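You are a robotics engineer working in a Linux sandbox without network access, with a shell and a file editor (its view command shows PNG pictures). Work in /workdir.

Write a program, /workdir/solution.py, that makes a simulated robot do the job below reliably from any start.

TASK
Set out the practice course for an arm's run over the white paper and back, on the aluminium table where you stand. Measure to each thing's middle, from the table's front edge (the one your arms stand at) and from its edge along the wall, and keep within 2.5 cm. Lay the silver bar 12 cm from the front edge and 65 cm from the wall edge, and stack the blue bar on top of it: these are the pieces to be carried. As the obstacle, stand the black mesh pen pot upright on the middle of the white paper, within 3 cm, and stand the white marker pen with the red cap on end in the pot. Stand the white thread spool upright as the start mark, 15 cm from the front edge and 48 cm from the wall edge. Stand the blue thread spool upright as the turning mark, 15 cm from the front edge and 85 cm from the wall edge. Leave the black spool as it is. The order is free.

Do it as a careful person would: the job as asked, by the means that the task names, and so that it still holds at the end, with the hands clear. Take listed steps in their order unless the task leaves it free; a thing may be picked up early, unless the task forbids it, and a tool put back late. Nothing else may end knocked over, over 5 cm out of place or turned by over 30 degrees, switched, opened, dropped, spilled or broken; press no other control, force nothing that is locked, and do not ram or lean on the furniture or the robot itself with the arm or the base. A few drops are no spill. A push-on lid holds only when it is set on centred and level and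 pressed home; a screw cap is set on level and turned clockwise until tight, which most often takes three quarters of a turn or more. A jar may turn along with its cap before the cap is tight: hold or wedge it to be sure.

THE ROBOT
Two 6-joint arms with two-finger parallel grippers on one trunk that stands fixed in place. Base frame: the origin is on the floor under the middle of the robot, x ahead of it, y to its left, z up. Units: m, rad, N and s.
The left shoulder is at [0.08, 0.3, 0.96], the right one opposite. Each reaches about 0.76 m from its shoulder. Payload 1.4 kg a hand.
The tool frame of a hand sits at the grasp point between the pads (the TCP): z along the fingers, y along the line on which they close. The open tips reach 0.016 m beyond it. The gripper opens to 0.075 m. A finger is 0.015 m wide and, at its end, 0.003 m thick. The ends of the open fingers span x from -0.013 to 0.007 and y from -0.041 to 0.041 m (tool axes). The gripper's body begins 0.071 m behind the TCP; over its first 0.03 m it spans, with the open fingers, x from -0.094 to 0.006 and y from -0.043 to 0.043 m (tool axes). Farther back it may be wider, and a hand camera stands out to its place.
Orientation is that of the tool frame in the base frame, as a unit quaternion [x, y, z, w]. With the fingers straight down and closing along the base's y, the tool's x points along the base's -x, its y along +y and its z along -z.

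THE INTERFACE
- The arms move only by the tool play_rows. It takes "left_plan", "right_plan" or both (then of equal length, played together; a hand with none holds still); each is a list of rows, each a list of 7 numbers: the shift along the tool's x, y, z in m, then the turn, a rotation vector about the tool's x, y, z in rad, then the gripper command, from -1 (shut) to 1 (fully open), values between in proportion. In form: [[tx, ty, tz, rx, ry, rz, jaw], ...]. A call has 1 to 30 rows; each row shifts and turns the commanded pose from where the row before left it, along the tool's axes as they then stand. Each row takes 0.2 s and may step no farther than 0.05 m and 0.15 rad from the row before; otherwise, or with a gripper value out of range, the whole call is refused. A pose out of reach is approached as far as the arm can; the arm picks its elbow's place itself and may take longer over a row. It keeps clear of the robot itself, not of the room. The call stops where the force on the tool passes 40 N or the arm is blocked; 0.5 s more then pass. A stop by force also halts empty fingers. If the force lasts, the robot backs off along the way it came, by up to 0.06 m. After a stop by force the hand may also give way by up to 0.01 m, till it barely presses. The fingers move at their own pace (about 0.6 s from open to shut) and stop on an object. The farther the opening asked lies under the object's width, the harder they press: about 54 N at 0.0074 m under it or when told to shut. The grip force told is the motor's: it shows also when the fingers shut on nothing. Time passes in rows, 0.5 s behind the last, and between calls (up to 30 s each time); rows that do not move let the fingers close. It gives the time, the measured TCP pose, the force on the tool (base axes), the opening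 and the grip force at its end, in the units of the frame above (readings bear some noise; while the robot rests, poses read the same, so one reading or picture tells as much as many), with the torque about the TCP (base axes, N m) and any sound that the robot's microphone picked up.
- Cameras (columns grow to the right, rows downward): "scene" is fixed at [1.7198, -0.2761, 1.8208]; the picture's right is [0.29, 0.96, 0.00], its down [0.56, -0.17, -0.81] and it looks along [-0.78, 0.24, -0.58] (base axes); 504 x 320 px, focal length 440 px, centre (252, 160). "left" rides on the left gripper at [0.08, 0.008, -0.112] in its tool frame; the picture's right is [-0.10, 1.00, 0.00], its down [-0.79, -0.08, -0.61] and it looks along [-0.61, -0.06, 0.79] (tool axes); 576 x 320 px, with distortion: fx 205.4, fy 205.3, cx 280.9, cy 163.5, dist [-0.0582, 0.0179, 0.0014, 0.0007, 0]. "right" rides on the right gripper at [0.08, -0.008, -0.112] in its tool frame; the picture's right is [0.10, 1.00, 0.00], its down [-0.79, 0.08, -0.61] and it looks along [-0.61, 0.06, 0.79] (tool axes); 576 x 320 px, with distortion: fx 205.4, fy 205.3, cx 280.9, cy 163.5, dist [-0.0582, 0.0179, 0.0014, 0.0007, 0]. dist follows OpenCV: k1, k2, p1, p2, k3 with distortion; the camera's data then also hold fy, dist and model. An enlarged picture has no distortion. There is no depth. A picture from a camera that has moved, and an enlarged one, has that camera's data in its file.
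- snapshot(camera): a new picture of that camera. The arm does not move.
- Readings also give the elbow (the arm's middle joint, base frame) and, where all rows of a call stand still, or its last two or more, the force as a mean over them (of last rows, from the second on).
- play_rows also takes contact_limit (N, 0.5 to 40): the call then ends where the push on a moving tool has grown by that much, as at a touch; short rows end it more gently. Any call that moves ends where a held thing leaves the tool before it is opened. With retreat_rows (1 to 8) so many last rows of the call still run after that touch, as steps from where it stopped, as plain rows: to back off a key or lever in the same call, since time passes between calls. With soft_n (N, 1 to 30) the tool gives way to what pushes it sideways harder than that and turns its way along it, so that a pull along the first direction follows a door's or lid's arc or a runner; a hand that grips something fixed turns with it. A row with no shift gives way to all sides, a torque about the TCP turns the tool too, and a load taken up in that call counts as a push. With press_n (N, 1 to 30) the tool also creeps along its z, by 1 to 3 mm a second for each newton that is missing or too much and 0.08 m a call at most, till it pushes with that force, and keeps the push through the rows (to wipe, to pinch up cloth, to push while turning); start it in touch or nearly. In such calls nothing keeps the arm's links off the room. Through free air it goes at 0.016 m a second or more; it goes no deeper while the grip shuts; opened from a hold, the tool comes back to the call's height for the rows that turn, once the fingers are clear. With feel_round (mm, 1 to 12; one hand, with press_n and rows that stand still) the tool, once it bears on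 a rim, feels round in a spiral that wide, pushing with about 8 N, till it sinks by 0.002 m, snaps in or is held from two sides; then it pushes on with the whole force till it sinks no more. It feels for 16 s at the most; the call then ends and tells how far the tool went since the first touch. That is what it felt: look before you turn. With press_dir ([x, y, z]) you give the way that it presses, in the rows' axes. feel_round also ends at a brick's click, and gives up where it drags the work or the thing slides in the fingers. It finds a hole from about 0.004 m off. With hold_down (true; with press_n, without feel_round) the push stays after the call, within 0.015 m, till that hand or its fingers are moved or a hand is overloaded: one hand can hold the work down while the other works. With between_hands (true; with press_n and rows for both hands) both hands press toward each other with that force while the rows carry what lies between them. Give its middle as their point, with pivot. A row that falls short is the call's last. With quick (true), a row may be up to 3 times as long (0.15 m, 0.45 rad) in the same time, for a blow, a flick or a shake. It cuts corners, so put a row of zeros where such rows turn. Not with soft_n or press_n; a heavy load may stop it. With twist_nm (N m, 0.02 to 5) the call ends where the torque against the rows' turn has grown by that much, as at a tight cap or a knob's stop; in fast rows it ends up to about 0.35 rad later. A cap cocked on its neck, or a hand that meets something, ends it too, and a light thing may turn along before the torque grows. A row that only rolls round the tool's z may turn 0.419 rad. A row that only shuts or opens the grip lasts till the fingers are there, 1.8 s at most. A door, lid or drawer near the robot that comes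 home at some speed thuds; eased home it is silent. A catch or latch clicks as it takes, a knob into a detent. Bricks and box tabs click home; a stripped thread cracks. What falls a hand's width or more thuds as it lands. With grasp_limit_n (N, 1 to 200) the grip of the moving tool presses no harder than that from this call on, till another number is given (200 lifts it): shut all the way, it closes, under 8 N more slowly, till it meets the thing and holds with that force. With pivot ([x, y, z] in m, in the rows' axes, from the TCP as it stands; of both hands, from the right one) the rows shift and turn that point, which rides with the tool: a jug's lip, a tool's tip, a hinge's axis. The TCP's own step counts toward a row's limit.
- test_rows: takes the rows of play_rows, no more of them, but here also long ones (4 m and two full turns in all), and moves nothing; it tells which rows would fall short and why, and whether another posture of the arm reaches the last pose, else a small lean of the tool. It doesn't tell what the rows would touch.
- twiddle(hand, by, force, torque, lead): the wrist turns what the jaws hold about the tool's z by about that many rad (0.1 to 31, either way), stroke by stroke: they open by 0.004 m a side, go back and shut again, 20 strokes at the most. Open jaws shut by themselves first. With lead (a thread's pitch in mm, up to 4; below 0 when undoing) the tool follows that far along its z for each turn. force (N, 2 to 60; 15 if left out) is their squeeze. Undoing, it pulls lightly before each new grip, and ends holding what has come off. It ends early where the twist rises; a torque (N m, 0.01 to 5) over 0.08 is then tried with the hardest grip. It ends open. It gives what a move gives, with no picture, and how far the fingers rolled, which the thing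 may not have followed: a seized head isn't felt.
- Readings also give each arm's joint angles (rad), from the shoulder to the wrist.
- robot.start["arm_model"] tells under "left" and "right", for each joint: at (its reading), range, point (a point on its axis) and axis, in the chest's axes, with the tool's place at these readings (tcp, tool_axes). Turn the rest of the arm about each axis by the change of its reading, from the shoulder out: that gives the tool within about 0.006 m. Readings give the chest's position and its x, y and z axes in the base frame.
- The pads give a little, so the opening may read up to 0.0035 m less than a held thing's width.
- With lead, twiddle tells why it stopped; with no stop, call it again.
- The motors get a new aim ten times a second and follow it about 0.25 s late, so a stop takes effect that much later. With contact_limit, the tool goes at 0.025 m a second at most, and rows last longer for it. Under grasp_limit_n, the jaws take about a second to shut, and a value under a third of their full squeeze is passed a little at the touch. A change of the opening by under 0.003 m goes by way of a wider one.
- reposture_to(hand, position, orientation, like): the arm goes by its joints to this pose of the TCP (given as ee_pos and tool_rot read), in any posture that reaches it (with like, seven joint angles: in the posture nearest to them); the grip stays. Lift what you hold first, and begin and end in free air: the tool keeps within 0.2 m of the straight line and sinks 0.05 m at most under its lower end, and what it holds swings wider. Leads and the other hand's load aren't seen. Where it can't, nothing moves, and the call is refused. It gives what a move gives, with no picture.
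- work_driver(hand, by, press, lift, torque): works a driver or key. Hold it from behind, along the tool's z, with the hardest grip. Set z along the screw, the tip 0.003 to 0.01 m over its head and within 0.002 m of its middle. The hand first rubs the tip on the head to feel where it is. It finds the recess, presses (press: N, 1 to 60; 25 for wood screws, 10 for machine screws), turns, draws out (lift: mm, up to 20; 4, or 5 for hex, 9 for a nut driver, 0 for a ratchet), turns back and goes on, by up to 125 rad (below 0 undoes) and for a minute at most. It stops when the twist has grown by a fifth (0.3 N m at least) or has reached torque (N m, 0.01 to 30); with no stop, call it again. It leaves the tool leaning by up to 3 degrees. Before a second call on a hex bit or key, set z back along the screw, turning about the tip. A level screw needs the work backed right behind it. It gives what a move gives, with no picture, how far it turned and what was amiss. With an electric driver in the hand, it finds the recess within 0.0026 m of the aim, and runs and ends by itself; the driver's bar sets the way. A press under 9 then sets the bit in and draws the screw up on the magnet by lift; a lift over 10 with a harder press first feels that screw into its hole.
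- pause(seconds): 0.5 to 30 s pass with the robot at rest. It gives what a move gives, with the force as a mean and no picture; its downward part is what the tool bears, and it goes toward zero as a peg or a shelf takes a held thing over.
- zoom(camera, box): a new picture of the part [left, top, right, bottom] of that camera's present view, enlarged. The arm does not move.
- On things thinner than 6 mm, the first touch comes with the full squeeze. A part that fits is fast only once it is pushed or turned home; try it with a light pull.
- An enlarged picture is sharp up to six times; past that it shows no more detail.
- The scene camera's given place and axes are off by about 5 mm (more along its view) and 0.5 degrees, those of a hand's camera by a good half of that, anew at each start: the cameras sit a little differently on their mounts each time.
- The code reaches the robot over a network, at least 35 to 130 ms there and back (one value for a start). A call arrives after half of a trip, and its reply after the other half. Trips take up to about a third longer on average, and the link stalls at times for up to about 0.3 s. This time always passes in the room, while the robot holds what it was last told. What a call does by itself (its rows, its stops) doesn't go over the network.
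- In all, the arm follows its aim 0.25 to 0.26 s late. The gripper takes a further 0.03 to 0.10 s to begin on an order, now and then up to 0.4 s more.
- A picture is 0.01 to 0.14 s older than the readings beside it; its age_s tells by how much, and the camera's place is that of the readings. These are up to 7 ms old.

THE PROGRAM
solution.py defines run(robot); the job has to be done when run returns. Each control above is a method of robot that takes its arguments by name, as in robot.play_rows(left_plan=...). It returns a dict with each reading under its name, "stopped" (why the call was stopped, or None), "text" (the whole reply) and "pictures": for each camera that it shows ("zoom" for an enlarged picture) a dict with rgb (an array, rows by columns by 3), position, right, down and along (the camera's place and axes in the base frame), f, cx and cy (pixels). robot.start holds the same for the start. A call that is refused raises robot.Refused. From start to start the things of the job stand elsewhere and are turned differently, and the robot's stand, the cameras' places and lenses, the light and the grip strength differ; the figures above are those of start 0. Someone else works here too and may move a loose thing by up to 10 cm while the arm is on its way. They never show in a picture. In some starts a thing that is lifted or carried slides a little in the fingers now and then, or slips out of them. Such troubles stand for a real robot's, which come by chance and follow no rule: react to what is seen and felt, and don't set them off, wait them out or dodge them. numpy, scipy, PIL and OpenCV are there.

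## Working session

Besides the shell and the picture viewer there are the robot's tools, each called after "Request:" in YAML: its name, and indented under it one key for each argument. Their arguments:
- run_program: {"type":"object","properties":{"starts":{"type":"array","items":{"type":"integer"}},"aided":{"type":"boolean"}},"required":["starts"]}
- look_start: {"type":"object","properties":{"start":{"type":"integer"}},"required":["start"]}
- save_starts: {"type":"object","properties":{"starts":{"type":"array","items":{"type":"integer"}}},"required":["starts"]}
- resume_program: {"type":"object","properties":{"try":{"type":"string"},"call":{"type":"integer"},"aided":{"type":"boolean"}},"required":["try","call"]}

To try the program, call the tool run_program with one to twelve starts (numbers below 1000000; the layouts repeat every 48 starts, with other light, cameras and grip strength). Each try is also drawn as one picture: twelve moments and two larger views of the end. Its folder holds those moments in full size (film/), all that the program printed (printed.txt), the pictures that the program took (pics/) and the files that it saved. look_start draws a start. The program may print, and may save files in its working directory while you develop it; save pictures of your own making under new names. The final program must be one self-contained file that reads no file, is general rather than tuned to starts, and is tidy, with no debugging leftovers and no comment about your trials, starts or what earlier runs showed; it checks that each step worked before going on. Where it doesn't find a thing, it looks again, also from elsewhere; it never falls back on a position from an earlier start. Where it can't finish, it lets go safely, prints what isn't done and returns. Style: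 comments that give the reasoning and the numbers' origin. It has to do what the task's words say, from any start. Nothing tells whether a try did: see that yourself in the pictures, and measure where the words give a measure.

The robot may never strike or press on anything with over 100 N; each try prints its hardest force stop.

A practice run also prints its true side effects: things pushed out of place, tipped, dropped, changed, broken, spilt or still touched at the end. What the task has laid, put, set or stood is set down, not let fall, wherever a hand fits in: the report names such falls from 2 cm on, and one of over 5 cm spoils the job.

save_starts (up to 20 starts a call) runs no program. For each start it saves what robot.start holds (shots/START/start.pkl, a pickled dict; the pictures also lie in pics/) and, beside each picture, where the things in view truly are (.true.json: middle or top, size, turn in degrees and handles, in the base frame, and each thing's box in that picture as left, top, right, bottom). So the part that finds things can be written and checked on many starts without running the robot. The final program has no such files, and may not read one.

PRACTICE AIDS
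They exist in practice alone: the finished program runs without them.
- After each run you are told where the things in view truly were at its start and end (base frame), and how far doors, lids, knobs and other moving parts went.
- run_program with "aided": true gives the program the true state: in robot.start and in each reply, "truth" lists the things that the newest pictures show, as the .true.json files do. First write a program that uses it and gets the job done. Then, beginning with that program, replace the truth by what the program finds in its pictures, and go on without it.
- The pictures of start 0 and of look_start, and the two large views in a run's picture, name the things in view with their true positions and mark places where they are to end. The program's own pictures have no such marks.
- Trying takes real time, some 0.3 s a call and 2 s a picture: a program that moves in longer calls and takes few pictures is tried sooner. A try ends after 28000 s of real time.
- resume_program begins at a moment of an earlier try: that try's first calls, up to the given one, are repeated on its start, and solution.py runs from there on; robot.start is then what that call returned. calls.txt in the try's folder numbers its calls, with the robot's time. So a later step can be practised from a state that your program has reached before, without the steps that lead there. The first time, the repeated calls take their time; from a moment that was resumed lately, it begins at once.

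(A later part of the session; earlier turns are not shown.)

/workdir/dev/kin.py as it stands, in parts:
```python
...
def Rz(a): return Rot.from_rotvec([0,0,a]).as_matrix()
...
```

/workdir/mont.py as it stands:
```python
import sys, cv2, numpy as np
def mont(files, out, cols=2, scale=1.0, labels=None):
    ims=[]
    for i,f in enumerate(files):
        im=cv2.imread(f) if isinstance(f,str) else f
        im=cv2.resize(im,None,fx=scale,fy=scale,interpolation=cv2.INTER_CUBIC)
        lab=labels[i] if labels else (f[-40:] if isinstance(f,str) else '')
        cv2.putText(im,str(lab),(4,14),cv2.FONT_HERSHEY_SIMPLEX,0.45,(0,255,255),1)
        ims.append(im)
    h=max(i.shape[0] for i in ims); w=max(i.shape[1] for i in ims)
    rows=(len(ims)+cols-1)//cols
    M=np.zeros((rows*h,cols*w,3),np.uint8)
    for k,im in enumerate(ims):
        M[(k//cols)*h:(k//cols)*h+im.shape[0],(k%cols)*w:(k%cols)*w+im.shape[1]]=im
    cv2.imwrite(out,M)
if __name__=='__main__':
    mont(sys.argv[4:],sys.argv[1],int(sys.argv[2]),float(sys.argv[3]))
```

```bash
cd /workdir; ls runs/004_start0 runs/004_start0/pics | head -60 | tr '\n' ' '; head -c 5500 runs/004_start0/printed.txt
```

```text
runs/004_start0: calls.txt film film.png log.pkl pics printed.txt solution.py  runs/004_start0/pics: 000_left.json 000_left.png 000_right.json 000_right.png 000_scene.json 000_scene.png 011_scene.json 011_scene.png 012_zoom.json 012_zoom.png 013_zoom.json 013_zoom.png 014_zoom.json 014_zoom.png 015_zoom.json 015_zoom.png 016_zoom.json 016_zoom.png 017_zoom.json 017_zoom.png 018_zoom.json 018_zoom.png 019_zoom.json 019_zoom.png 021_left.json 021_left.png 022_zoom.json 022_zoom.png 024_left.json 024_left.png 025_zoom.json 025_zoom.png 027_left.json 027_left.png 028_zoom.json 028_zoom.png 030_left.json 030_left.png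 031_zoom.json 031_zoom.png 034_left.json 034_left.png 035_zoom.json 035_zoom.png 037_left.json 037_left.png 038_zoom.json 038_zoom.png 040_left.json 040_left.png /workdir/runs/004_start0 True
time: 1.4
left_ee_pos: [0.3956, 0.2984, 1.0037]
left_tool_rot: [0.004, 1.0, -0.003, 0.0]
left_ft_force: [-4.8, 0.5, -3.5]
left_ft_torque: [0.0, 0.0, 0.01]
left_grip_width: 0.0748
left_grasp_force: 0.2
left_joint angles: [0.002, 0.435, 0.0, 1.199, 1.508, 1.564, -0.003]
left_elbow: [0.1894, 0.3019, 1.1981]
right_ee_pos: [0.3052, -0.3007, 1.0025]
right_tool_rot: [0.0, 1.0, 0.004, -0.004]
right_ft_force: [-0.8, -0.9, -3.0]
right_ft_torque: [0.03, -0.02, 0.01]
right_grip_width: 0.075
right_grasp_force: 0.1
right_joint angles: [-0.007, 0.075, 0.0, 1.66, 1.414, 1.564, -0.007]
right_elbow: [0.0984, -0.3002, 1.2234]
left joints allow a turn about the tool's z of: [2.094, -2.094]
right joints allow a turn about the tool's z of: [2.094, -2.094]
chest position: [-0.0001, 0.0, 0.96]
chest axes: [[1.0, 0.0, 0.0], [0.0, 1.0, 0.0], [0.0, 0.0, 1.0]]
up 1.4 [0.3956 0.2984 1.0037]  [-4.8, 0.5, -3.5] None []
zero 2.1 [0.3957 0.2985 1.0038]  [-2.6, -0.8, -0.8] None []
zero 2.8 [0.3957 0.2985 1.0038]  [-1.6, 0.1, -2.5] None []
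zero 3.6 [0.3957 0.2985 1.0038]  [-3.3, -1.0, -1.8] None []
down1 4.3 [0.3958 0.2985 1.0038]  [-3.3, -0.6, -3.5] None []
up1 5.1 [0.3962 0.2985 1.0048]  [-4.2, -0.5, -3.2] None []
{'stopped': None, 'text': 'left hand would fall short: row 1 (row 1: joint 4 at its end (1 is at the shoulder); short by 0.488 m and 0.0 rad; no clear posture reaches the last pose from here)', 'left hand would fall short': 'row 1 (row 1: joint 4 at its end (1 is at the shoulder); short by 0.488 m and 0.0 rad; no clear posture reaches the last pose from here)', 'truth': [{'name': 'raw aluminium bar', 'centre': [0.712, 0.091, 0.863], 'size': [0.025, 0.105, 0.025], 'yaw': -88.0, 'tilt': 0, 'foot_top_z': [0.85, 0.875]}, {'name': 'aluminium table top', 'top': [0.871, 0.146, 0.85], 'size': [1.196, 1.019], 'yaw': -90.0}, {'name': 'finished anodised bar', 'centre': [0.688, 0.397, 0.862], 'size': [0.025, 0.105, 0.025], 'yaw': 64.0, 'tilt': 0, 'foot_top_z': [0.85, 0.875]}, {'name': 'pen pot', 'centre': [0.743, -0.13, 0.899], 'size': [0.08, 0.08, 0.098], 'yaw': 177.0, 'tilt': 0, 'foot_top_z': [0.85, 0.948]}, {'name': 'sheet of paper', 'centre': [0.718, 0.102, 0.85], 'corners': [[0.825, -0.038, 0.85], [0.827, 0.241, 0.85], [0.611, 0.242, 0.85], [0.609, -0.037, 0.85]], 'top_z': 0.85}, {'name': 'marker pen', 'centre': [0.501, 0.274, 0.859], 'size': [0.135, 0.02, 0.018], 'yaw': -155.0, 'tilt': 0, 'foot_top_z': [0.85, 0.868]}, {'name': 'part-used thread spool', 'centre': [0.464, -0.03, 0.895], 'size': [0.057, 0.057, 0.09], 'yaw': 70.0, 'tilt': 0, 'foot_top_z': [0.85, 0.94]}, {'name': 'part-used thread spool', 'centre': [0.479, -0.347, 0.895], 'size': [0.045, 0.045, 0.09], 'yaw': 0.0, 'tilt': 0, 'foot_top_z': [0.85, 0.94]}, {'name': 'computer plug', 'centre': [0.43, -0.55, 0.838], 'size': [0.034, 0.036, 0.045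], 'yaw': -90.0, 'tilt': 0, 'foot_top_z': [0.815, 0.86]}, {'name': 'thread spool', 'centre': [0.647, 0.495, 0.895], 'size': [0.071, 0.071, 0.09], 'yaw': -90.0, 'tilt': 0, 'foot_top_z': [0.85, 0.94]}, {'name': 'power lead', 'centre': [0.636, -0.551, 0.836], 'corners': [[0.75, -0.585, 0.81], [0.545, -0.479, 0.805], [0.461, -0.55, 0.849], [0.745, -0.613, 0.838]], 'top_z': 0.95}], 'pictures': {}}
park 6.4 [0.2503 0.4212 1.0502] err [0.3 1.2 0.2] mm [0.0813 0.2231 0.3014] deg [1.9, -1.3, -0.2] None []
park 7.5 [ 0.2503 -0.4208  1.0521] err [ 0.3 -0.8  2.1] mm [-0.0632 -0.0399 -0.18  ] deg [0.9, 0.3, 1.8] None []
time: 7.5
left_ee_pos: [0.2503, 0.421, 1.0503]
left_tool_rot: [-0.242, 0.939, 0.063, 0.238]
left_ft_force: [1.6, 0.3, 1.6]
left_ft_torque: [0.01, 0.07, 0.03]
left_grip_width: 0.0748
left_grasp_force: 0.1
left_joint angles: [-0.578, -0.426, 0.0, 1.906, 1.164, 1.538, -0.066]
left_elbow: [-0.0179, 0.2514, 1.2009]
right_ee_pos: [0.2503, -0.4208, 1.0521]
right_tool_rot: [0.241, 0.938, -0.062, 0.24]
right_ft_force: [0.9, 0.3, 1.8]
right_ft_torque: [-0.02, -0.01, -0.08]
right_grip_width: 0.075
right_grasp_force: 0.1
right_joint angles: [-0.578, -0.426, 0.0, 1.901, 1.168, 1.534, -0.066]
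right_elbow: [-0.0137, -0.2523, 1.2]
chest position: [-0.0001, 0.0, 0.96]
chest axes: [[1.0, 0.0, 0.0], [0.0, 1.0, 0.0], [0.0, 0.0, 1.0]]
taken
1.88 times; it has an f, cx and cy of its own {'position': array([ 1.7198, -0.2761,  1.8208]), 'right': array([0.2925, 0.9563, 0.    ]), 'down': array([ 0.5553, -0.1699, -0.8141]), 'along': array([-0.7785,  0.2381, -0.5808]), 'f': 826.7, 'cx': 212.5, 'cy': 114.9, 'age_s': 0.101, 'rgb': (320, 504, 3)}
{'position': array([ 1.7198, -0.2761,  1.8208]), 'right': array([0.2925, 0.9563, 0.    ]), 'down': array([ 0.5553, -0.1699, -0.8141]), 'along': array([-0.7785,  0.2381, -0.5808]), 'f': 1406.7, 'cx': 578.4, 'cy': 192.0, 'age_s': 0.062, 'rgb': (320, 504, 3)}
left (-0.3, 0.4, 1.0, 20, 0) 9.3 [0.4407 0.1813 1.0004] err [-1.4346 -0.4919  0.4   ] mm [-0.2364  0.0063 -0.0165] deg [-3.7, 1.3, -0.3] None []
left (-0.3, 0.5, 1.0, 35, 0) 10.3 [0.5345 0.1511 1.0021] err [-3.1682 -1.1399  2.1   ] mm [-0.2752  0.0777 -0.2659] deg [-9.6, 2.5, -4.7] None []
left (-0.3, 0.6, 1.0, 55, 0) 11.3 [0.6291 0.1224 1.0024] err [-4.1019 -0.2879  2.4   ] mm [-0.1931  0.6027 -0.2082] deg [-11.1, 3.6, -2.9] None []
left (-0.3, 0.68, 1.0, 75, 0) 12.3 [0.7059 0.098  1.0002] err [-3.7288 -1.0463  0.2   ] mm [-0.1617  0.5657 -0.2549] deg [-5.9, 1.2, 0.2] None []
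left (-0.3, 0.5, 1.03, 35, 90) 13.7 [0.5404 0.151  1.0258] err [ 2.7318 -1.2399 -4.2   ] mm [ 0.3371 -0.0034 -0.0985] deg [8.1, -3.0, 3.3] None []
left (-0.3, 0.
```

```bash
cd /workdir; python3 mont.py view/a.png 3 1.1 runs/004_start0/pics/01[1-9]_*.png; python3 mont.py view/b.png 3 1.1 runs/004_start0/pics/0[2-7]*_left.png runs/004_start0/pics/0[2-7]*_right.png;  python3 mont.py view/c.png 3 1.1 $(ls runs/004_start0/pics/0[2-7]*_zoom.png | head -18)
```

```text
(no output)
```

View /workdir/view/a.png

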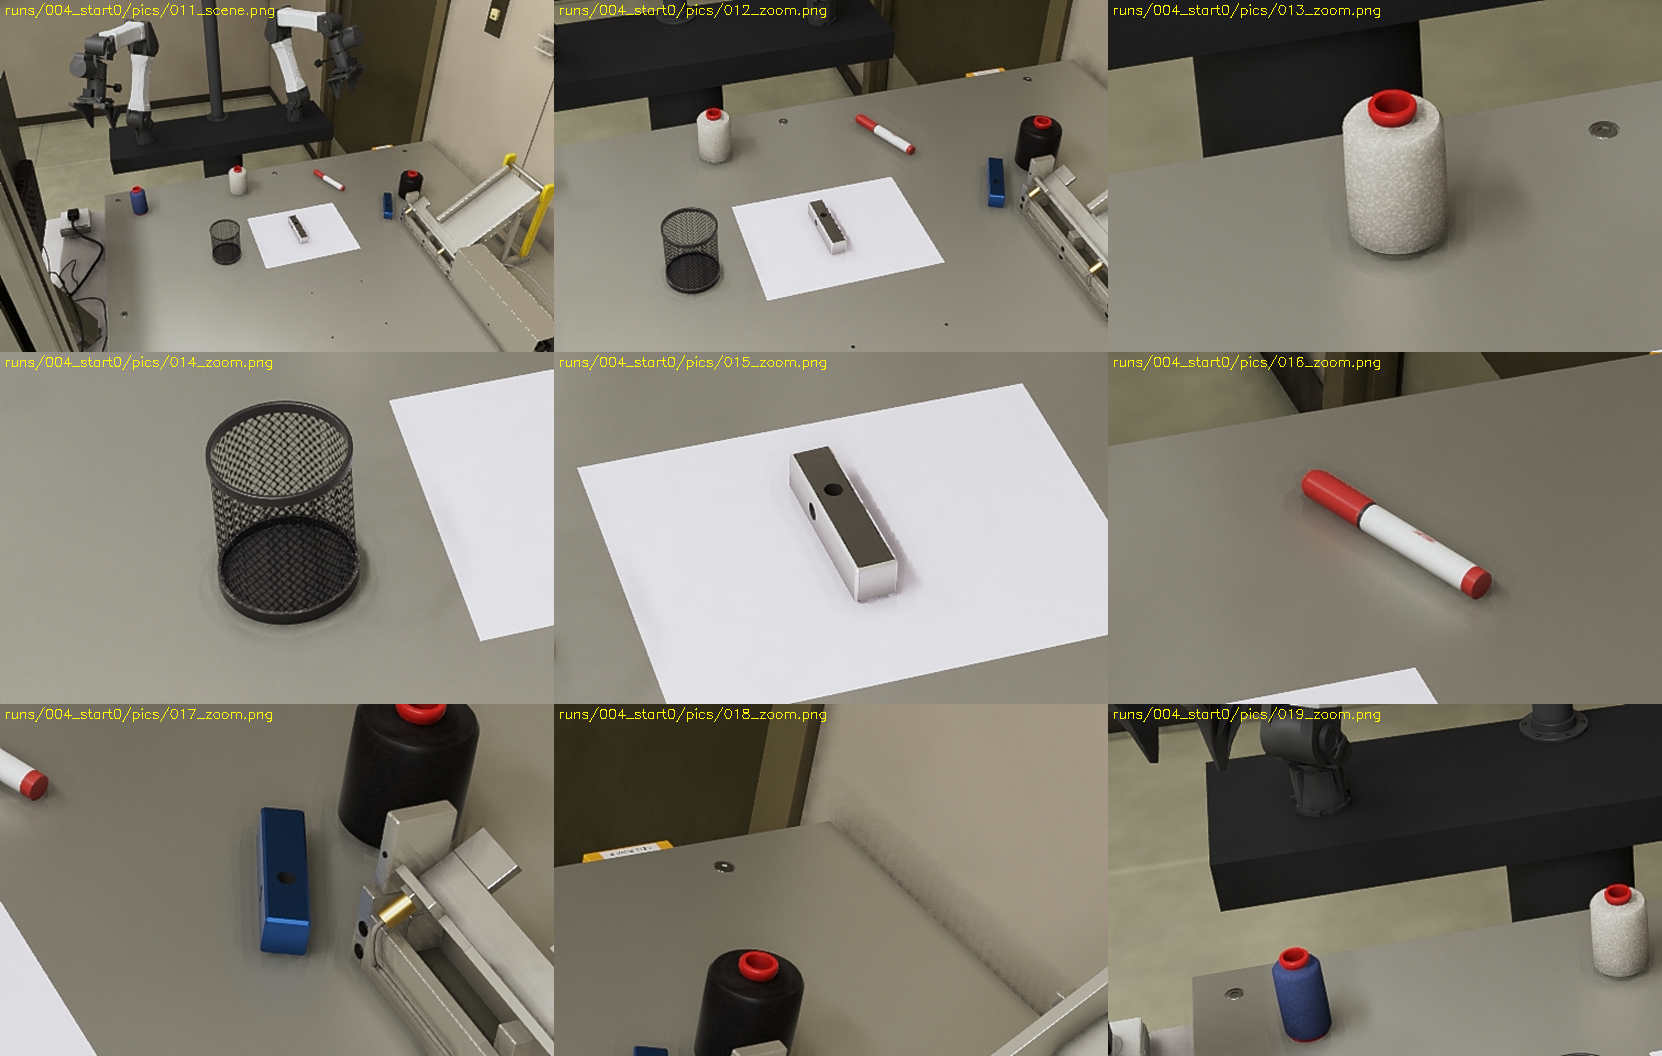

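View /workdir/view/b.png

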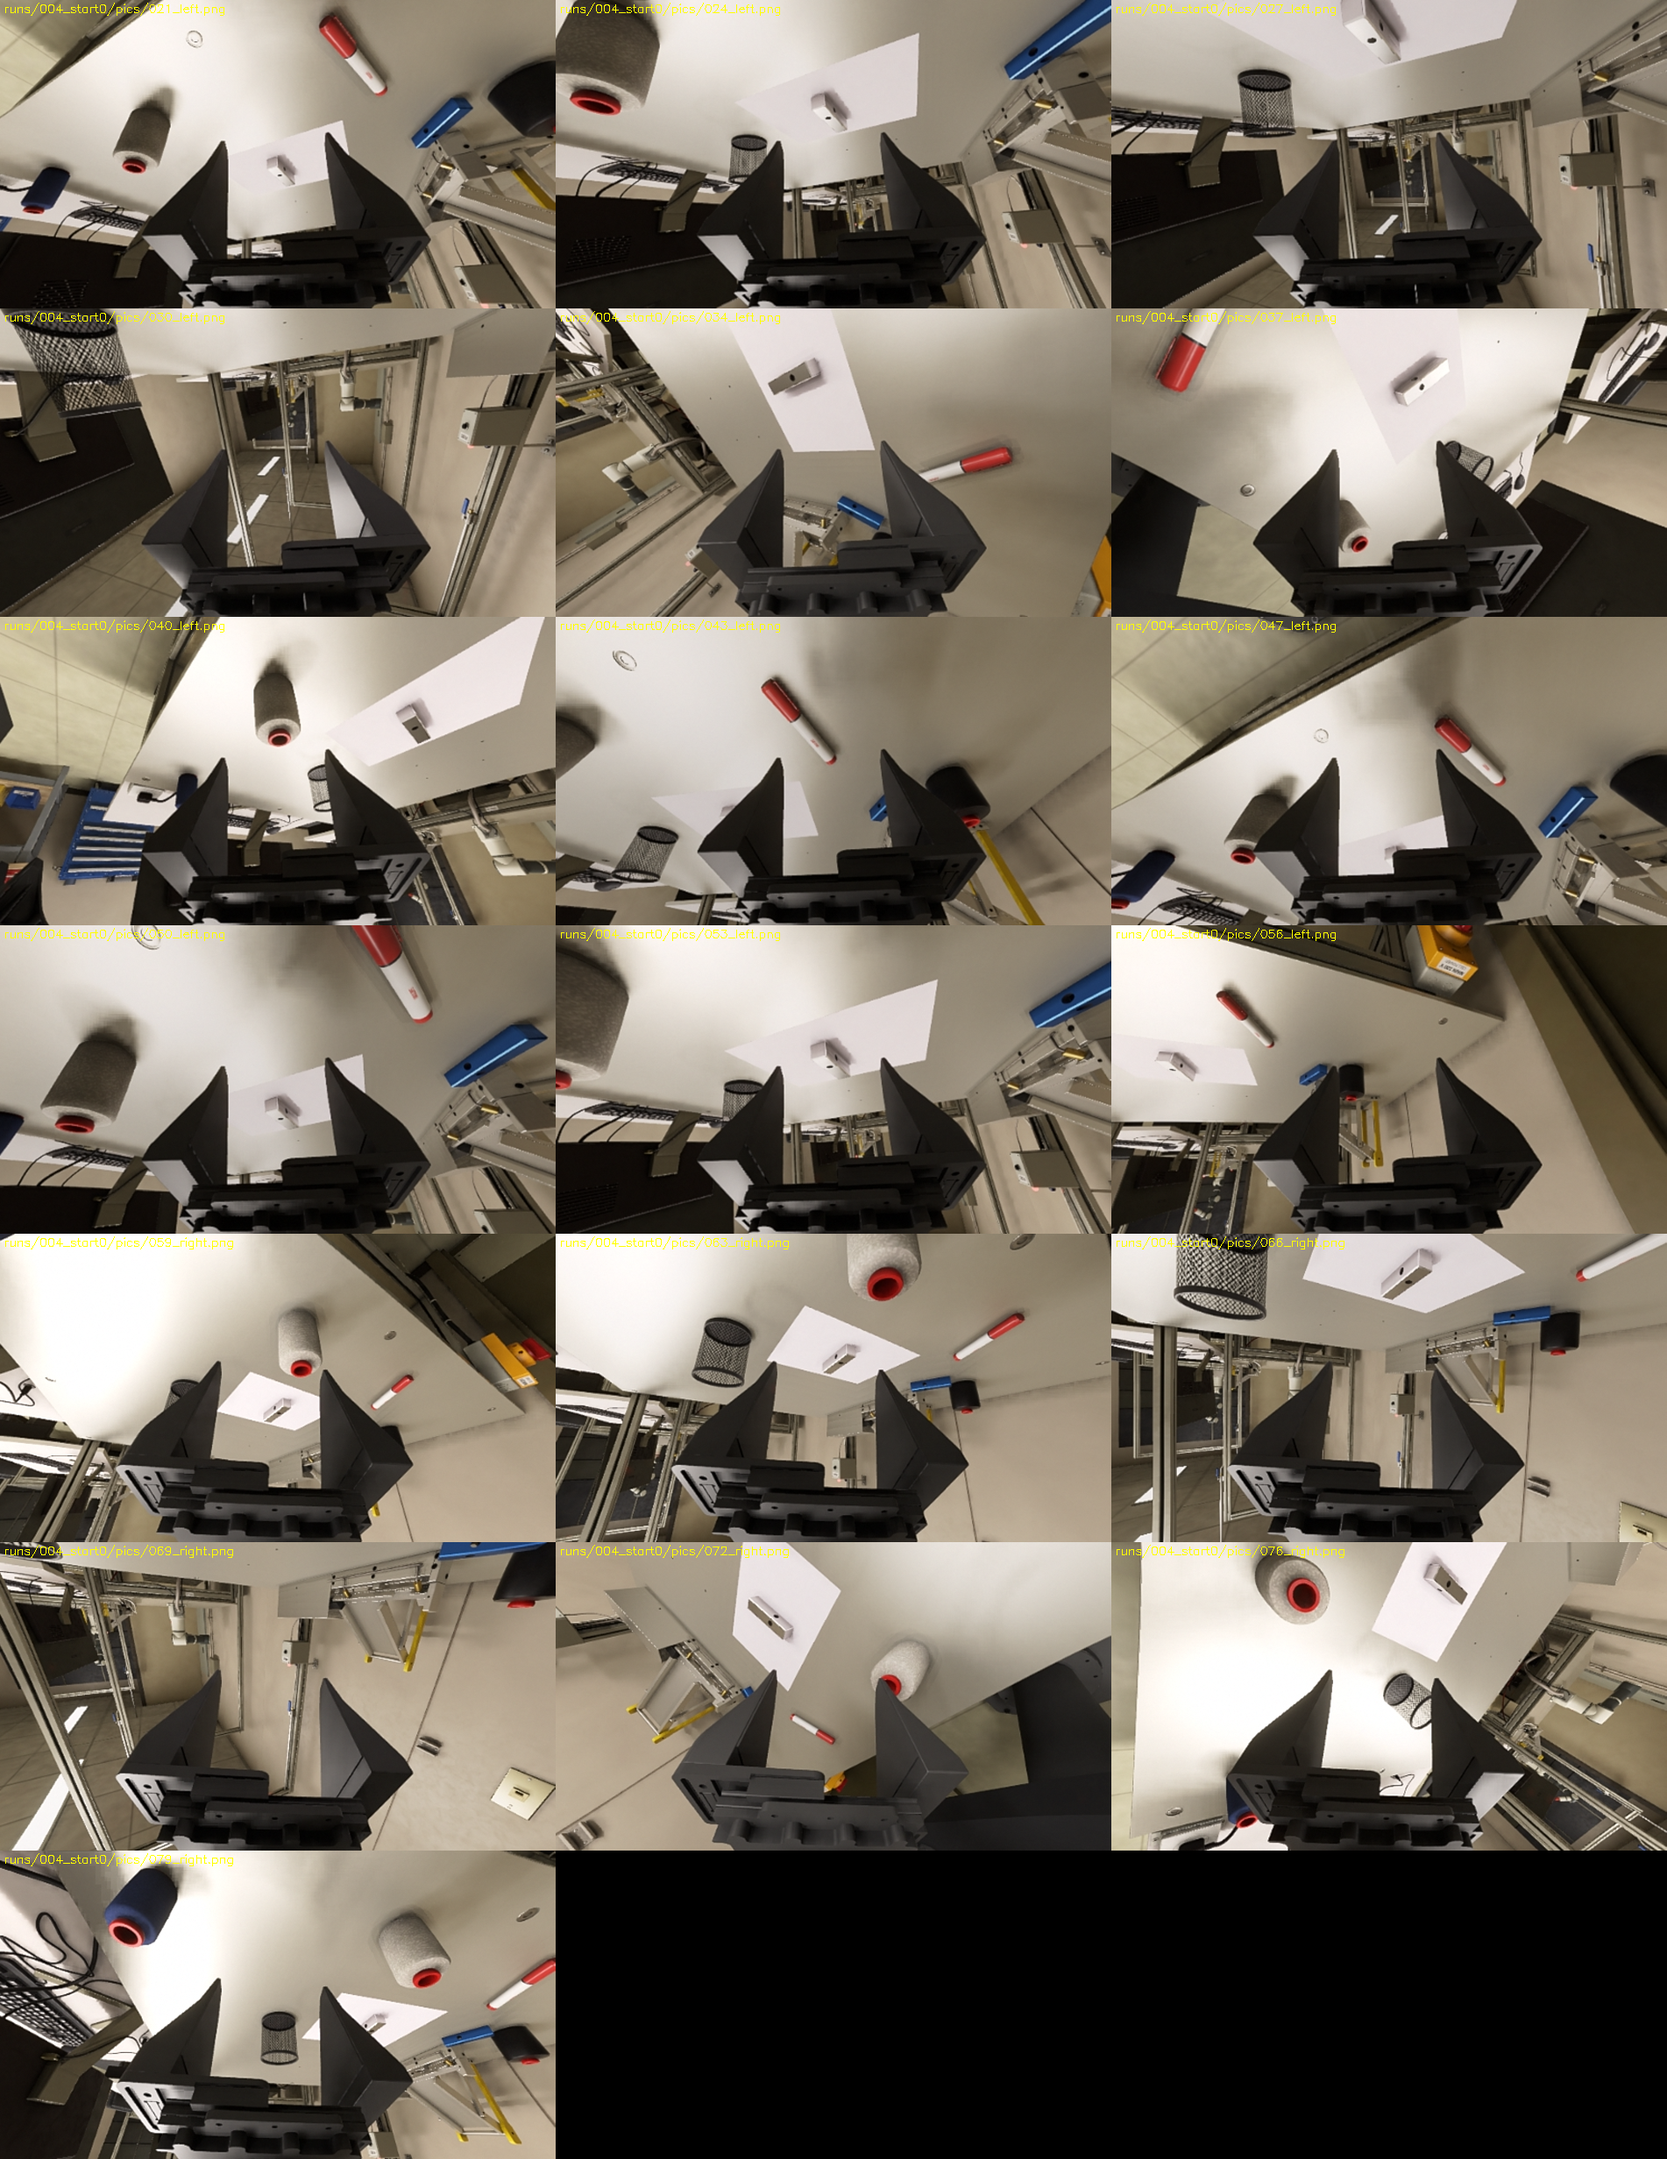

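View /workdir/view/c.png

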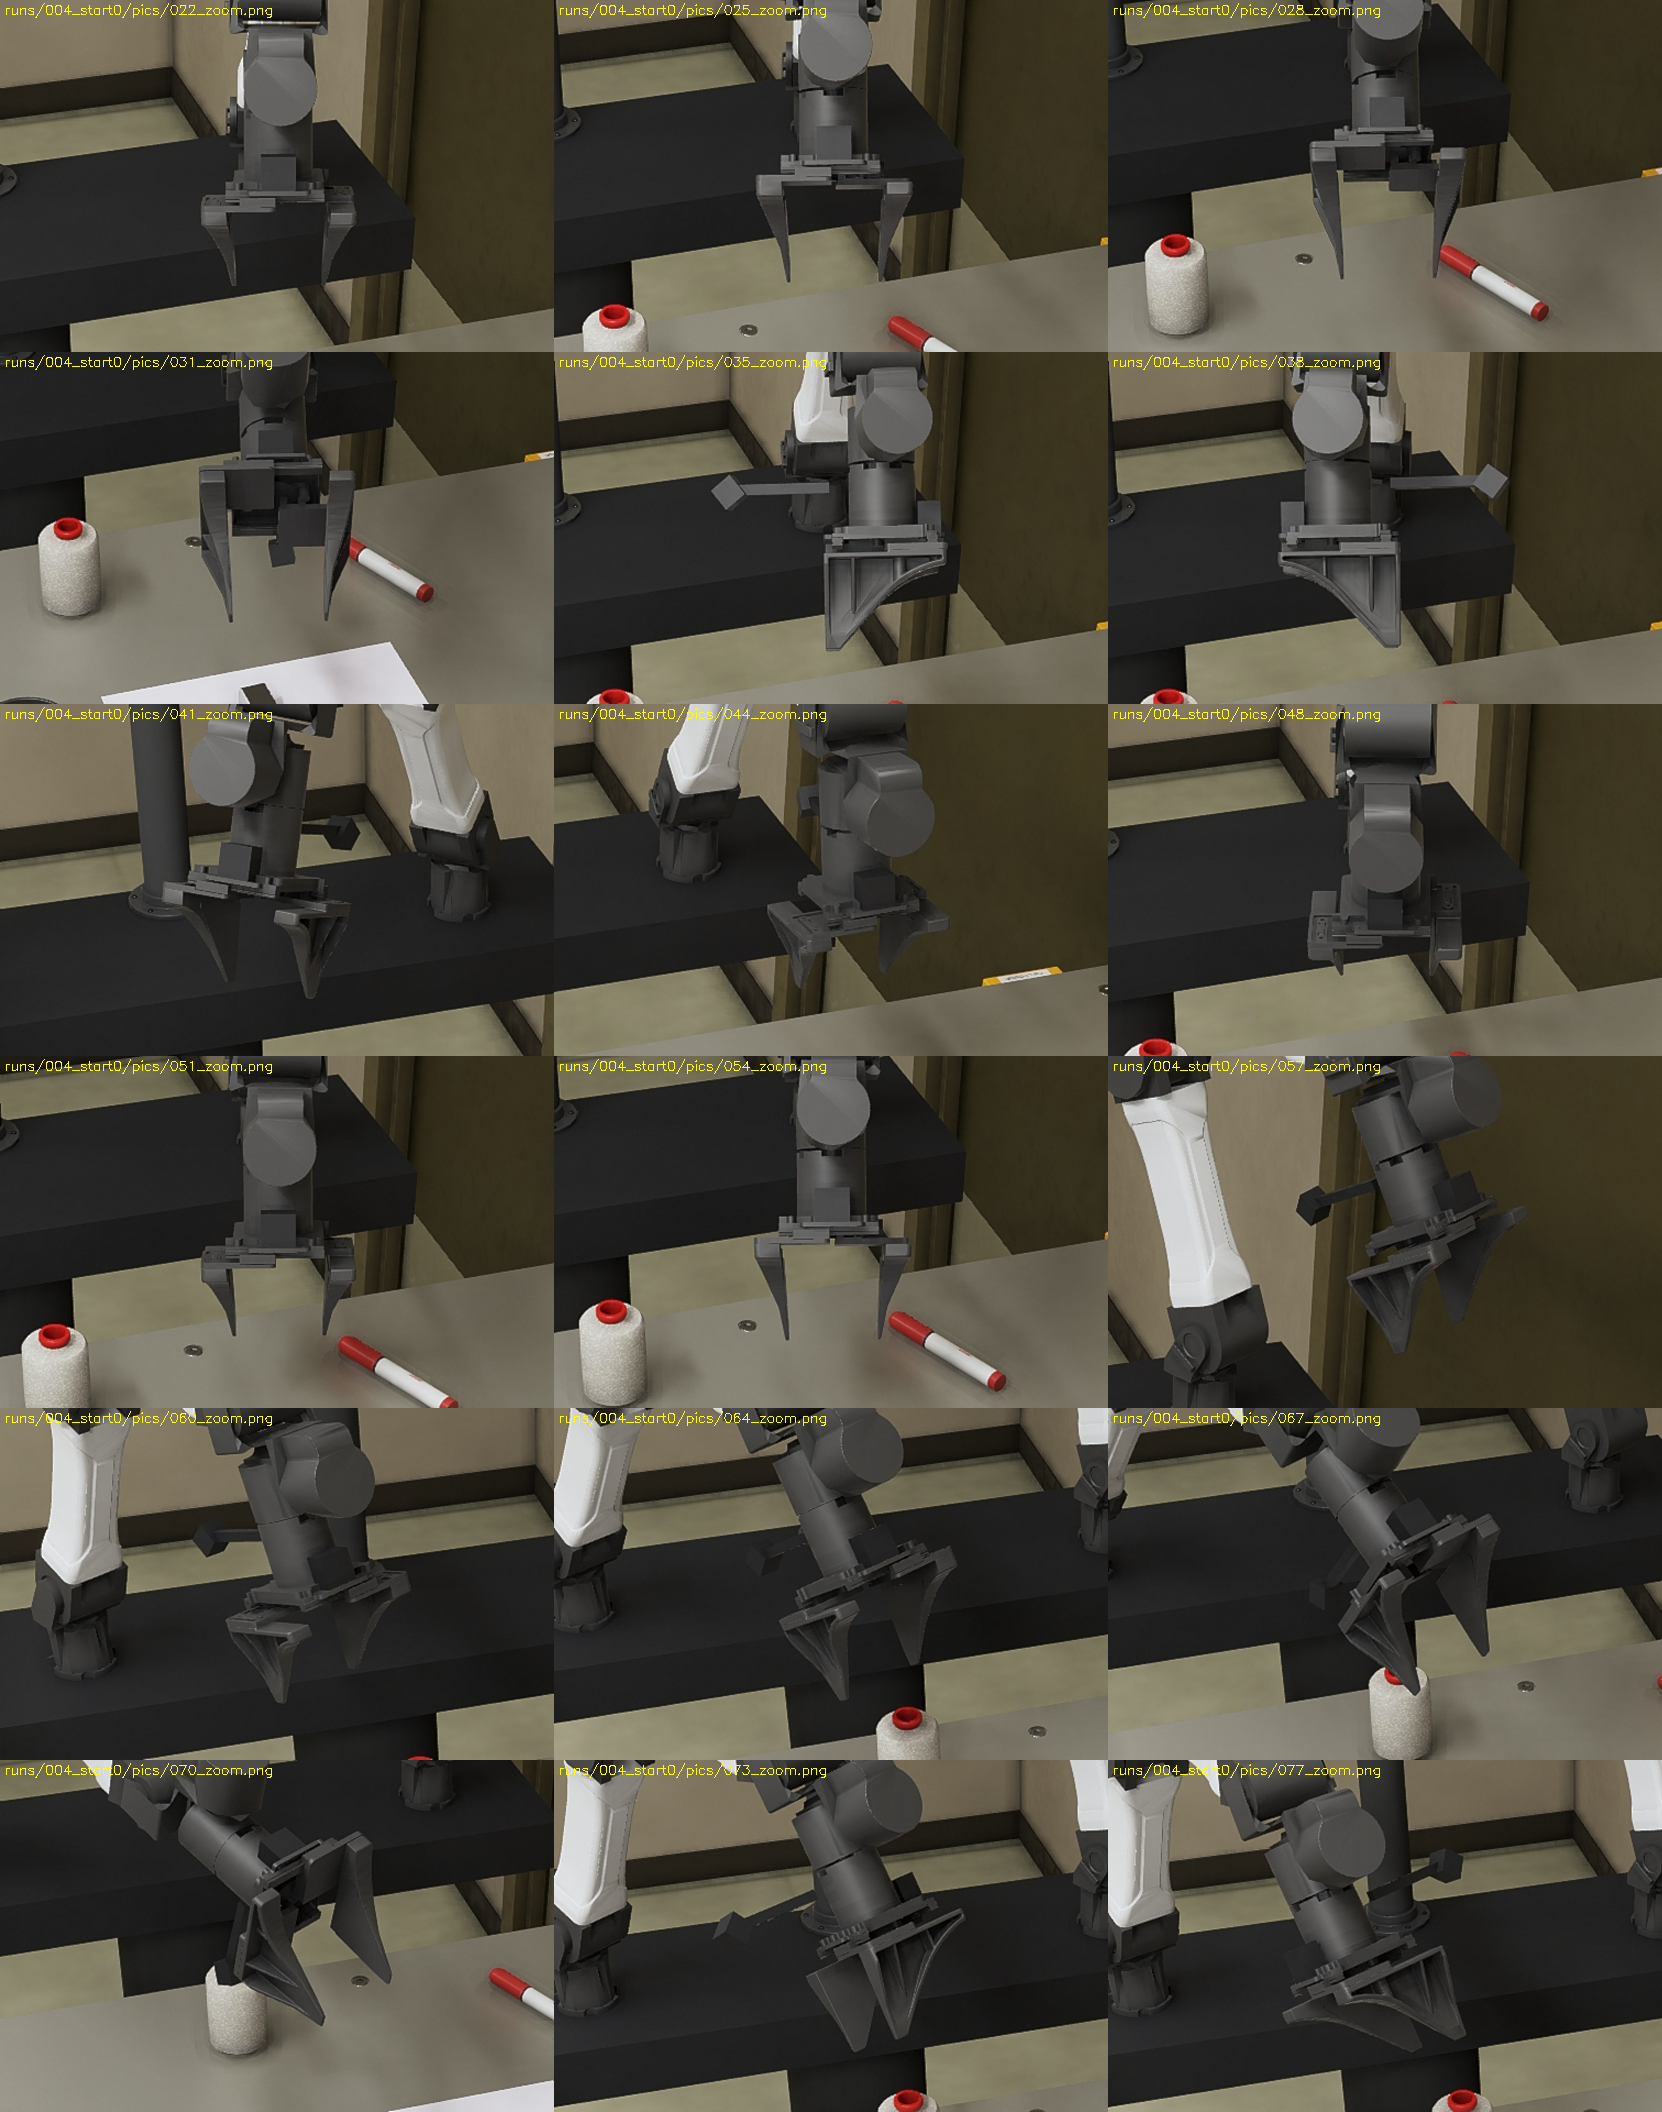

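```bash
cd /workdir; cat > dev/truecam.py <<'E'
import pickle,sys,numpy as np,cv2
sys.path.insert(0,'dev')
from kin import *
from scipy.optimize import least_squares
def camR(c):
    U,_,V=np.linalg.svd(np.stack([c['right'],c['down'],c['along']],1)); return U@V
def project(c,R,t,P):
    X=(P-t)@R; x=X[:,0]/X[:,2]; y=X[:,1]/X[:,2]
    if c.get('dist') is not None:
        k1,k2,p1,p2,k3=c['dist']; r2=x*x+y*y; f=1+k1*r2+k2*r2*r2
        x,y=x*f+2*p1*x*y+p2*(r2+2*x*x),y*f+p1*(r2+2*y*y)+2*p2*x*y
    return np.stack([c['cx']+c['f']*x,c['cy']+c.get('fy',c['f'])*y],1),X[:,2]
def corners(t):
    if t['name']=='sheet of paper': return np.array(t['corners'])
    if 'size' not in t or 'centre' not in t or t.get('tilt',0)>1: return None
    s=np.array(t['size'])/2
    C=np.array([[a,b,c] for a in(-1,1) for b in(-1,1) for c in(-1,1)])*s
    return C@Rz(np.radians(t['yaw'])).T+t['centre']
def fit(c,truth,verbose=False):
    R,t=camR(c),np.array(c['position']); items=[]
    for th in truth:
        if 'box' not in th or not any(k in th['name'] for k in('bar','paper','marker','spool','pot')): continue
        C=corners(th)
        if C is None: continue
        uv,z=project(c,R,t,C)
        if z.min()<0.04 or np.abs(uv-[280,160]).max()>450: continue
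        items.append((th['name'],C,np.array(th['box'],float)))
    if len(items)<3: return None
    def res(x):
        R2=Rot.from_rotvec(x[:3]).as_matrix()@R; o=[]
        for n,C,b in items:
            uv,_=project(c,R2,t+x[3:],C); o+=list(np.r_[uv.min(0),uv.max(0)]-b)
        return np.array(o)
    s=least_squares(res,np.zeros(6),loss='soft_l1',f_scale=0.7)
    if verbose:
        for i,it in enumerate(items): print('    ',it[0],s.fun[4*i:4*i+4].round(1))
    return Rot.from_rotvec(s.x[:3]).as_matrix(),s.x[3:],np.sqrt(np.mean(s.fun**2)),len(items)
if __name__=='__main__':
    log=pickle.load(open(sys.argv[1]+'/log.pkl','rb')); last=None;k=0
    for n,a,o in log:
        if n=='note': continue
        if 'left_ee_pos' in o: last=o
        if n=='snapshot' and a['camera']!='scene':
            side=a['camera']; c=o['pictures'][side]; f=fit(c,o['truth'],k<2);k+=1
            if f is None: continue
            dR,dt,rms,m=f; p=np.array(last[side+'_ee_pos']); Rt=Rot.from_quat(last[side+'_tool_rot']).as_matrix()
            tcp=c['position']+dt+dR@(p-c['position'])
            print(side,np.array(last[side+'_joint angles'])[[0,1,3,4,5,6]].round(2),'rot tool',np.degrees(Rt.T@Rot.from_matrix(dR).as_rotvec()).round(1),'dTCP',(1000*(tcp-p)).round(1),f'rms {rms:.1f} n{m}')
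        if n=='snapshot' and a['camera']=='scene':
            f=fit(o['pictures']['scene'],o['truth']); print('scene',np.degrees(Rot.from_matrix(f[0]).as_rotvec()),f[1:])
E
python3 dev/truecam.py runs/004_start0
```

```text
Traceback (most recent call last):
  File "/workdir/dev/truecam.py", line 50, in <module>
    f=fit(o['pictures']['scene'],o['truth']); print('scene',np.degrees(Rot.from_matrix(f[0]).as_rotvec()),f[1:])
                                                                                       ~^^^
TypeError: 'NoneType' object is not subscriptable
```

```bash
cd /workdir; python3 -c "
import pickle
log=pickle.load(open('runs/004_start0/log.pkl','rb'))
for n,a,o in log:
    if n=='snapshot' and a['camera']=='left': print(o.keys(), o['truth'][:3]); break
print(log[0][2]['truth'][:2])
"; ls runs/004_start0/pics | grep -c true; ls runs/004_start0/film
```

```text
dict_keys(['stopped', 'text', 'taken', 'truth', 'pictures']) [{'name': 'raw aluminium bar', 'centre': [0.712, 0.091, 0.863], 'size': [0.025, 0.105, 0.025], 'yaw': -88.0, 'tilt': 0, 'foot_top_z': [0.85, 0.875]}, {'name': 'aluminium table top', 'top': [0.871, 0.146, 0.85], 'size': [1.196, 1.019], 'yaw': -90.0}, {'name': 'finished anodised bar', 'centre': [0.688, 0.397, 0.862], 'size': [0.025, 0.105, 0.025], 'yaw': 64.0, 'tilt': 0, 'foot_top_z': [0.85, 0.875]}]
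[{'name': 'raw aluminium bar', 'centre': [0.712, 0.091, 0.863], 'size': [0.025, 0.105, 0.025], 'yaw': -88.0, 'tilt': 0, 'foot_top_z': [0.85, 0.875]}, {'name': 'aluminium table top', 'top': [0.871, 0.146, 0.85], 'size': [1.196, 1.019], 'yaw': -90.0}]
0
00_0s.png
01_5s.png
02_5s.png
03_8s.png
04_14s.png
05_14s.png
06_19s.png
07_19s.png
08_24s.png
09_31s.png
10_31s.png
11_32s.png
```

```bash
cd /workdir; cat > dev/a1.py <<'E'
import sys,json,os; sys.path.insert(0,'dev')
from truecam import *
for s in range(32):
    if not os.path.exists(f'shots/{s}/start.pkl'): continue
    d=pickle.load(open(f'shots/{s}/start.pkl','rb')); line=f'{s:2d}'
    for side in ['scene','left','right']:
        c=d['pictures'][side]; T=json.load(open(f'shots/{s}/pics/000_{side}.true.json'))['things']
        f=fit(c,T,s==0 and side!='right')
        if f is None: continue
        dR,dt,rms,m=f
        if side=='scene':
            uv,_=project(c,dR@camR(c),c['position']+dt,np.array([[.55,.1,.85]])); r=camR(c)@np.r_[(uv[0]-[c['cx'],c['cy']])/c['f'],1]; P=c['position']+r*(.85-c['position'][2])/r[2]
            line+=f" scene shift {(1000*(P-[.55,.1,.85])[:2]).round(0)} rms{rms:.1f}"; continue
        p=np.array(d[side+'_ee_pos']); Rt=Rot.from_quat(d[side+'_tool_rot']).as_matrix()
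        tcp=c['position']+dt+dR@(p-c['position'])
        line+=f" | {side} rot {np.degrees(Rot.from_matrix(dR).as_rotvec()).round(1)} dTCP {(1000*(tcp-p)).round(0)} rms {rms:.1f} n{m}"
    print(line)
E
python3 dev/a1.py
```

```text
     raw aluminium bar [-0.2 -0.2 -0.3  0.4]
     finished anodised bar [-0.2  0.1 -0.2 -0. ]
     pen pot [-0.4 -2.   1.7  1.7]
     sheet of paper [ 0.4 -0.1 -0.4 -0.5]
     marker pen [-0.8 -0.3  0.6  1.2]
     part-used thread spool [-0.6 -1.6  1.2  1.5]
     part-used thread spool [-0.2 -2.   1.5  2. ]
     thread spool [-3.6 -4.3  4.2  3.8]
     raw aluminium bar [ 0.3 -1.4 10.6 -0.4]
     pen pot [-44.8  -2.9   7.8  47.3]
     sheet of paper [ 5.3  2.9 12.8 -2.5]
     marker pen [-13.8  -0.7   2.   10. ]
     thread spool [-24.8  -0.6  -0.5  14.5]
 0 scene shift [4. 5.] rms1.7 | left rot [ 0.5  1.8 -1.4] dTCP [-21.   7.  15.] rms 17.0 n5 | right rot [-1.2 -0.2  0.2] dTCP [-50. -94.  36.] rms 17.8 n5
 1 scene shift [ 1. -1.] rms1.7 | left rot [ 0.2  0.4 -1.6] dTCP [-4.  6.  5.] rms 17.9 n5 | right rot [-3.5  1.6 -3.3] dTCP [-31.  -1.  20.] rms 14.9 n5
 2 scene shift [ 0. -9.] rms1.5 | left rot [-1.3 -0.7 -2.8] dTCP [-1. 34. 14.] rms 10.7 n4 | right rot [-1.4  4.8 -4.9] dTCP [-68.  -6.  45.] rms 20.9 n5
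 3 scene shift [-8. -2.] rms2.5 | left rot [0.5 0.2 4.6] dTCP [-12.  -4.  17.] rms 8.4 n4 | right rot [-6.3 -3.3  0.8] dTCP [-32. -19.  29.] rms 20.1 n5
 4 scene shift [5. 4.] rms1.3 | left rot [-2.7 -2.1  1.2] dTCP [-4.  3. -0.] rms 25.2 n6 | right rot [-1.8 -1.5  1. ] dTCP [-41. -17.  16.] rms 28.9 n5
 5 scene shift [-10.  10.] rms1.3 | left rot [ 2.5  0.1 -0.5] dTCP [-3. 15.  7.] rms 21.2 n5 | right rot [-6.8 -2.3 -1.2] dTCP [-28. -19.  15.] rms 14.8 n4
 6 scene shift [9. 3.] rms1.9 | left rot [ 0.3 -6.2  1.5] dTCP [-15.   0.  -0.] rms 14.1 n6 | right rot [-0.7  0.9  0.6] dTCP [-31. -25.  20.] rms 25.7 n7
 7 scene shift [-26.  -7.] rms1.3 | left rot [-1.1 -5.9 -2.1] dTCP [-11.  27. -15.] rms 13.1 n5 | right rot [-4.3 -2.1 -1.6] dTCP [-41. -15.  12.] rms 21.6 n6
 8 scene shift [-12.  -4.] rms1.8 | left rot [-2.9 -3.5  3.5] dTCP [-13.   8.  16.] rms 8.4 n4 | right rot [-2.8  4.4  0.2] dTCP [-37.  -6.  56.] rms 3.3 n4
 9 scene shift [12. -1.] rms1.6 | left rot [-0.3 -1.9 -0.8] dTCP [-16.  16.  15.] rms 16.2 n6 | right rot [-2.1  0.8  5.1] dTCP [-40. -55.  37.] rms 15.0 n4
10 scene shift [8. 6.] rms1.8 | left rot [1.1 1.  3.2] dTCP [-9. -3.  6.] rms 20.4 n5 | right rot [-3.1 -3.  -2.8] dTCP [-29.  -6.  13.] rms 15.7 n6
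11 scene shift [ 7. -5.] rms2.1 | left rot [-0.2  3.  -2.7] dTCP [-7. 21. 16.] rms 14.0 n5 | right rot [-3.3  1.8 -7.5] dTCP [-69.  -2.  59.] rms 18.9 n5
12 scene shift [-17.  -5.] rms1.8 | left rot [-3.2 -6.6 -7.3] dTCP [-13.  68. -20.] rms 18.6 n4 | right rot [-5.4  4.  -5.1] dTCP [-125.    4.  128.] rms 17.6 n5
13 scene shift [ 10. -14.] rms1.5 | left rot [ 0.9  3.9 -2. ] dTCP [-10.   3.  16.] rms 6.9 n4 | right rot [1.4 5.8 3.3] dTCP [-23. -32.  23.] rms 9.1 n4
15 scene shift [ 7. 16.] rms1.6 | left rot [-0.8  6.8 -3.4] dTCP [-20.  27.  45.] rms 30.5 n5 | right rot [-6.2  1.2 -4.3] dTCP [-76.  -4.  65.] rms 24.4 n5
16 scene shift [-18.  11.] rms2.2 | left rot [-1.9 -4.7  2.1] dTCP [-12.  11.   1.] rms 12.5 n6 | right rot [-0.9 -1.   0.3] dTCP [-29. -24.  22.] rms 22.6 n6
17 scene shift [ 4. -1.] rms1.6 | left rot [ 1.9  5.  -1.2] dTCP [-5. 14. 16.] rms 20.2 n4 | right rot [-6.6 -0.7  0.3] dTCP [-23.  -8.  27.] rms 20.6 n5
18 scene shift [-5. -6.] rms1.9 | left rot [-1.9  2.2 -6.7] dTCP [-8. 42. 13.] rms 13.7 n5 | right rot [1.4 5.7 0.6] dTCP [-24. -31.  19.] rms 30.9 n5
19 scene shift [8. 4.] rms2.0 | left rot [-1.5 -2.4  2. ] dTCP [-22.  13.  11.] rms 13.0 n5 | right rot [-7.3 -4.1  5.1] dTCP [ -4. -28.  30.] rms 15.9 n5
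20 scene shift [ 7. -3.] rms1.4 | left rot [ 2.8  0.7 -0.7] dTCP [-14.  -3.  15.] rms 14.7 n4 | right rot [-2.6 -0.9 -8. ] dTCP [-68. -20.  52.] rms 25.9 n5
21 scene shift [8. 3.] rms2.3 | left rot [ 1.4 -0.9  1.5] dTCP [-15.   8.  15.] rms 22.7 n5 | right rot [2.  0.8 1.5] dTCP [-12.  -3.  10.] rms 19.1 n5
22 scene shift [10.  3.] rms1.8 | left rot [-1.2  4.3  0.3] dTCP [ 1. 22. 17.] rms 9.7 n5 | right rot [-5.9  0.2  1.3] dTCP [-35. -42.  39.] rms 18.3 n4
23 scene shift [-8.  6.] rms2.4 | left rot [ 4.2  5.5 14.4] dTCP [-55. -85.  29.] rms 10.2 n3 | right rot [-2.4  0.8  0.9] dTCP [-25. -15.  20.] rms 16.9 n5
24 scene shift [16.  1.] rms1.8 | left rot [ 1.4  0.8 -5.6] dTCP [-10.  26.   6.] rms 14.9 n3 | right rot [-4.8 -1.8 -4.1] dTCP [-50.  -4.  31.] rms 15.3 n5
25 scene shift [-16.   1.] rms2.6 | left rot [2.1 0.1 3.6] dTCP [-25. -10.  14.] rms 19.6 n5 | right rot [ 1.2  2.9 -0.4] dTCP [-18.   6.  11.] rms 23.2 n6
26 scene shift [ 0. -5.] rms1.5 | left rot [-0.8 -1.5 -0.6] dTCP [-26.  14.  30.] rms 19.8 n4 | right rot [3.4 1.6 0.8] dTCP [-24. -60.  19.] rms 19.5 n6
27 scene shift [-7.  2.] rms1.7 | left rot [-1.8  2.1  1.1] dTCP [-8.  5. 17.] rms 10.3 n5 | right rot [ 0.7  3.5 -3.4] dTCP [-25.   7.  36.] rms 11.0 n4
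28 scene shift [ 3. -1.] rms1.6 | left rot [-3.1  4.  -1.1] dTCP [-31.  17.  39.] rms 21.4 n4 | right rot [2.8 8.4 0.2] dTCP [-84. -90.  78.] rms 17.2 n4
29 scene shift [-5.  2.] rms2.3 | left rot [-0.1 -0.8 -0.3] dTCP [-4.  8.  8.] rms 17.1 n5 | right rot [  0.6   2.  -11.4] dTCP [-149.  -25.   60.] rms 17.3 n4
30 scene shift [-7.  8.] rms1.5 | left rot [ 1.4  0.1 -3.2] dTCP [-10.  11.  13.] rms 9.4 n4 | right rot [-1.  -3.1 -2.2] dTCP [-20.  -6.  13.] rms 14.9 n6
31 scene shift [-13.  -0.] rms1.5 | left rot [-2.8 -2.7 -5.8] dTCP [-12.  16.   5.] rms 17.8 n5 | right rot [-1.8  3.6 -5.8] dTCP [-58.  -4.  74.] rms 7.9 n4
```

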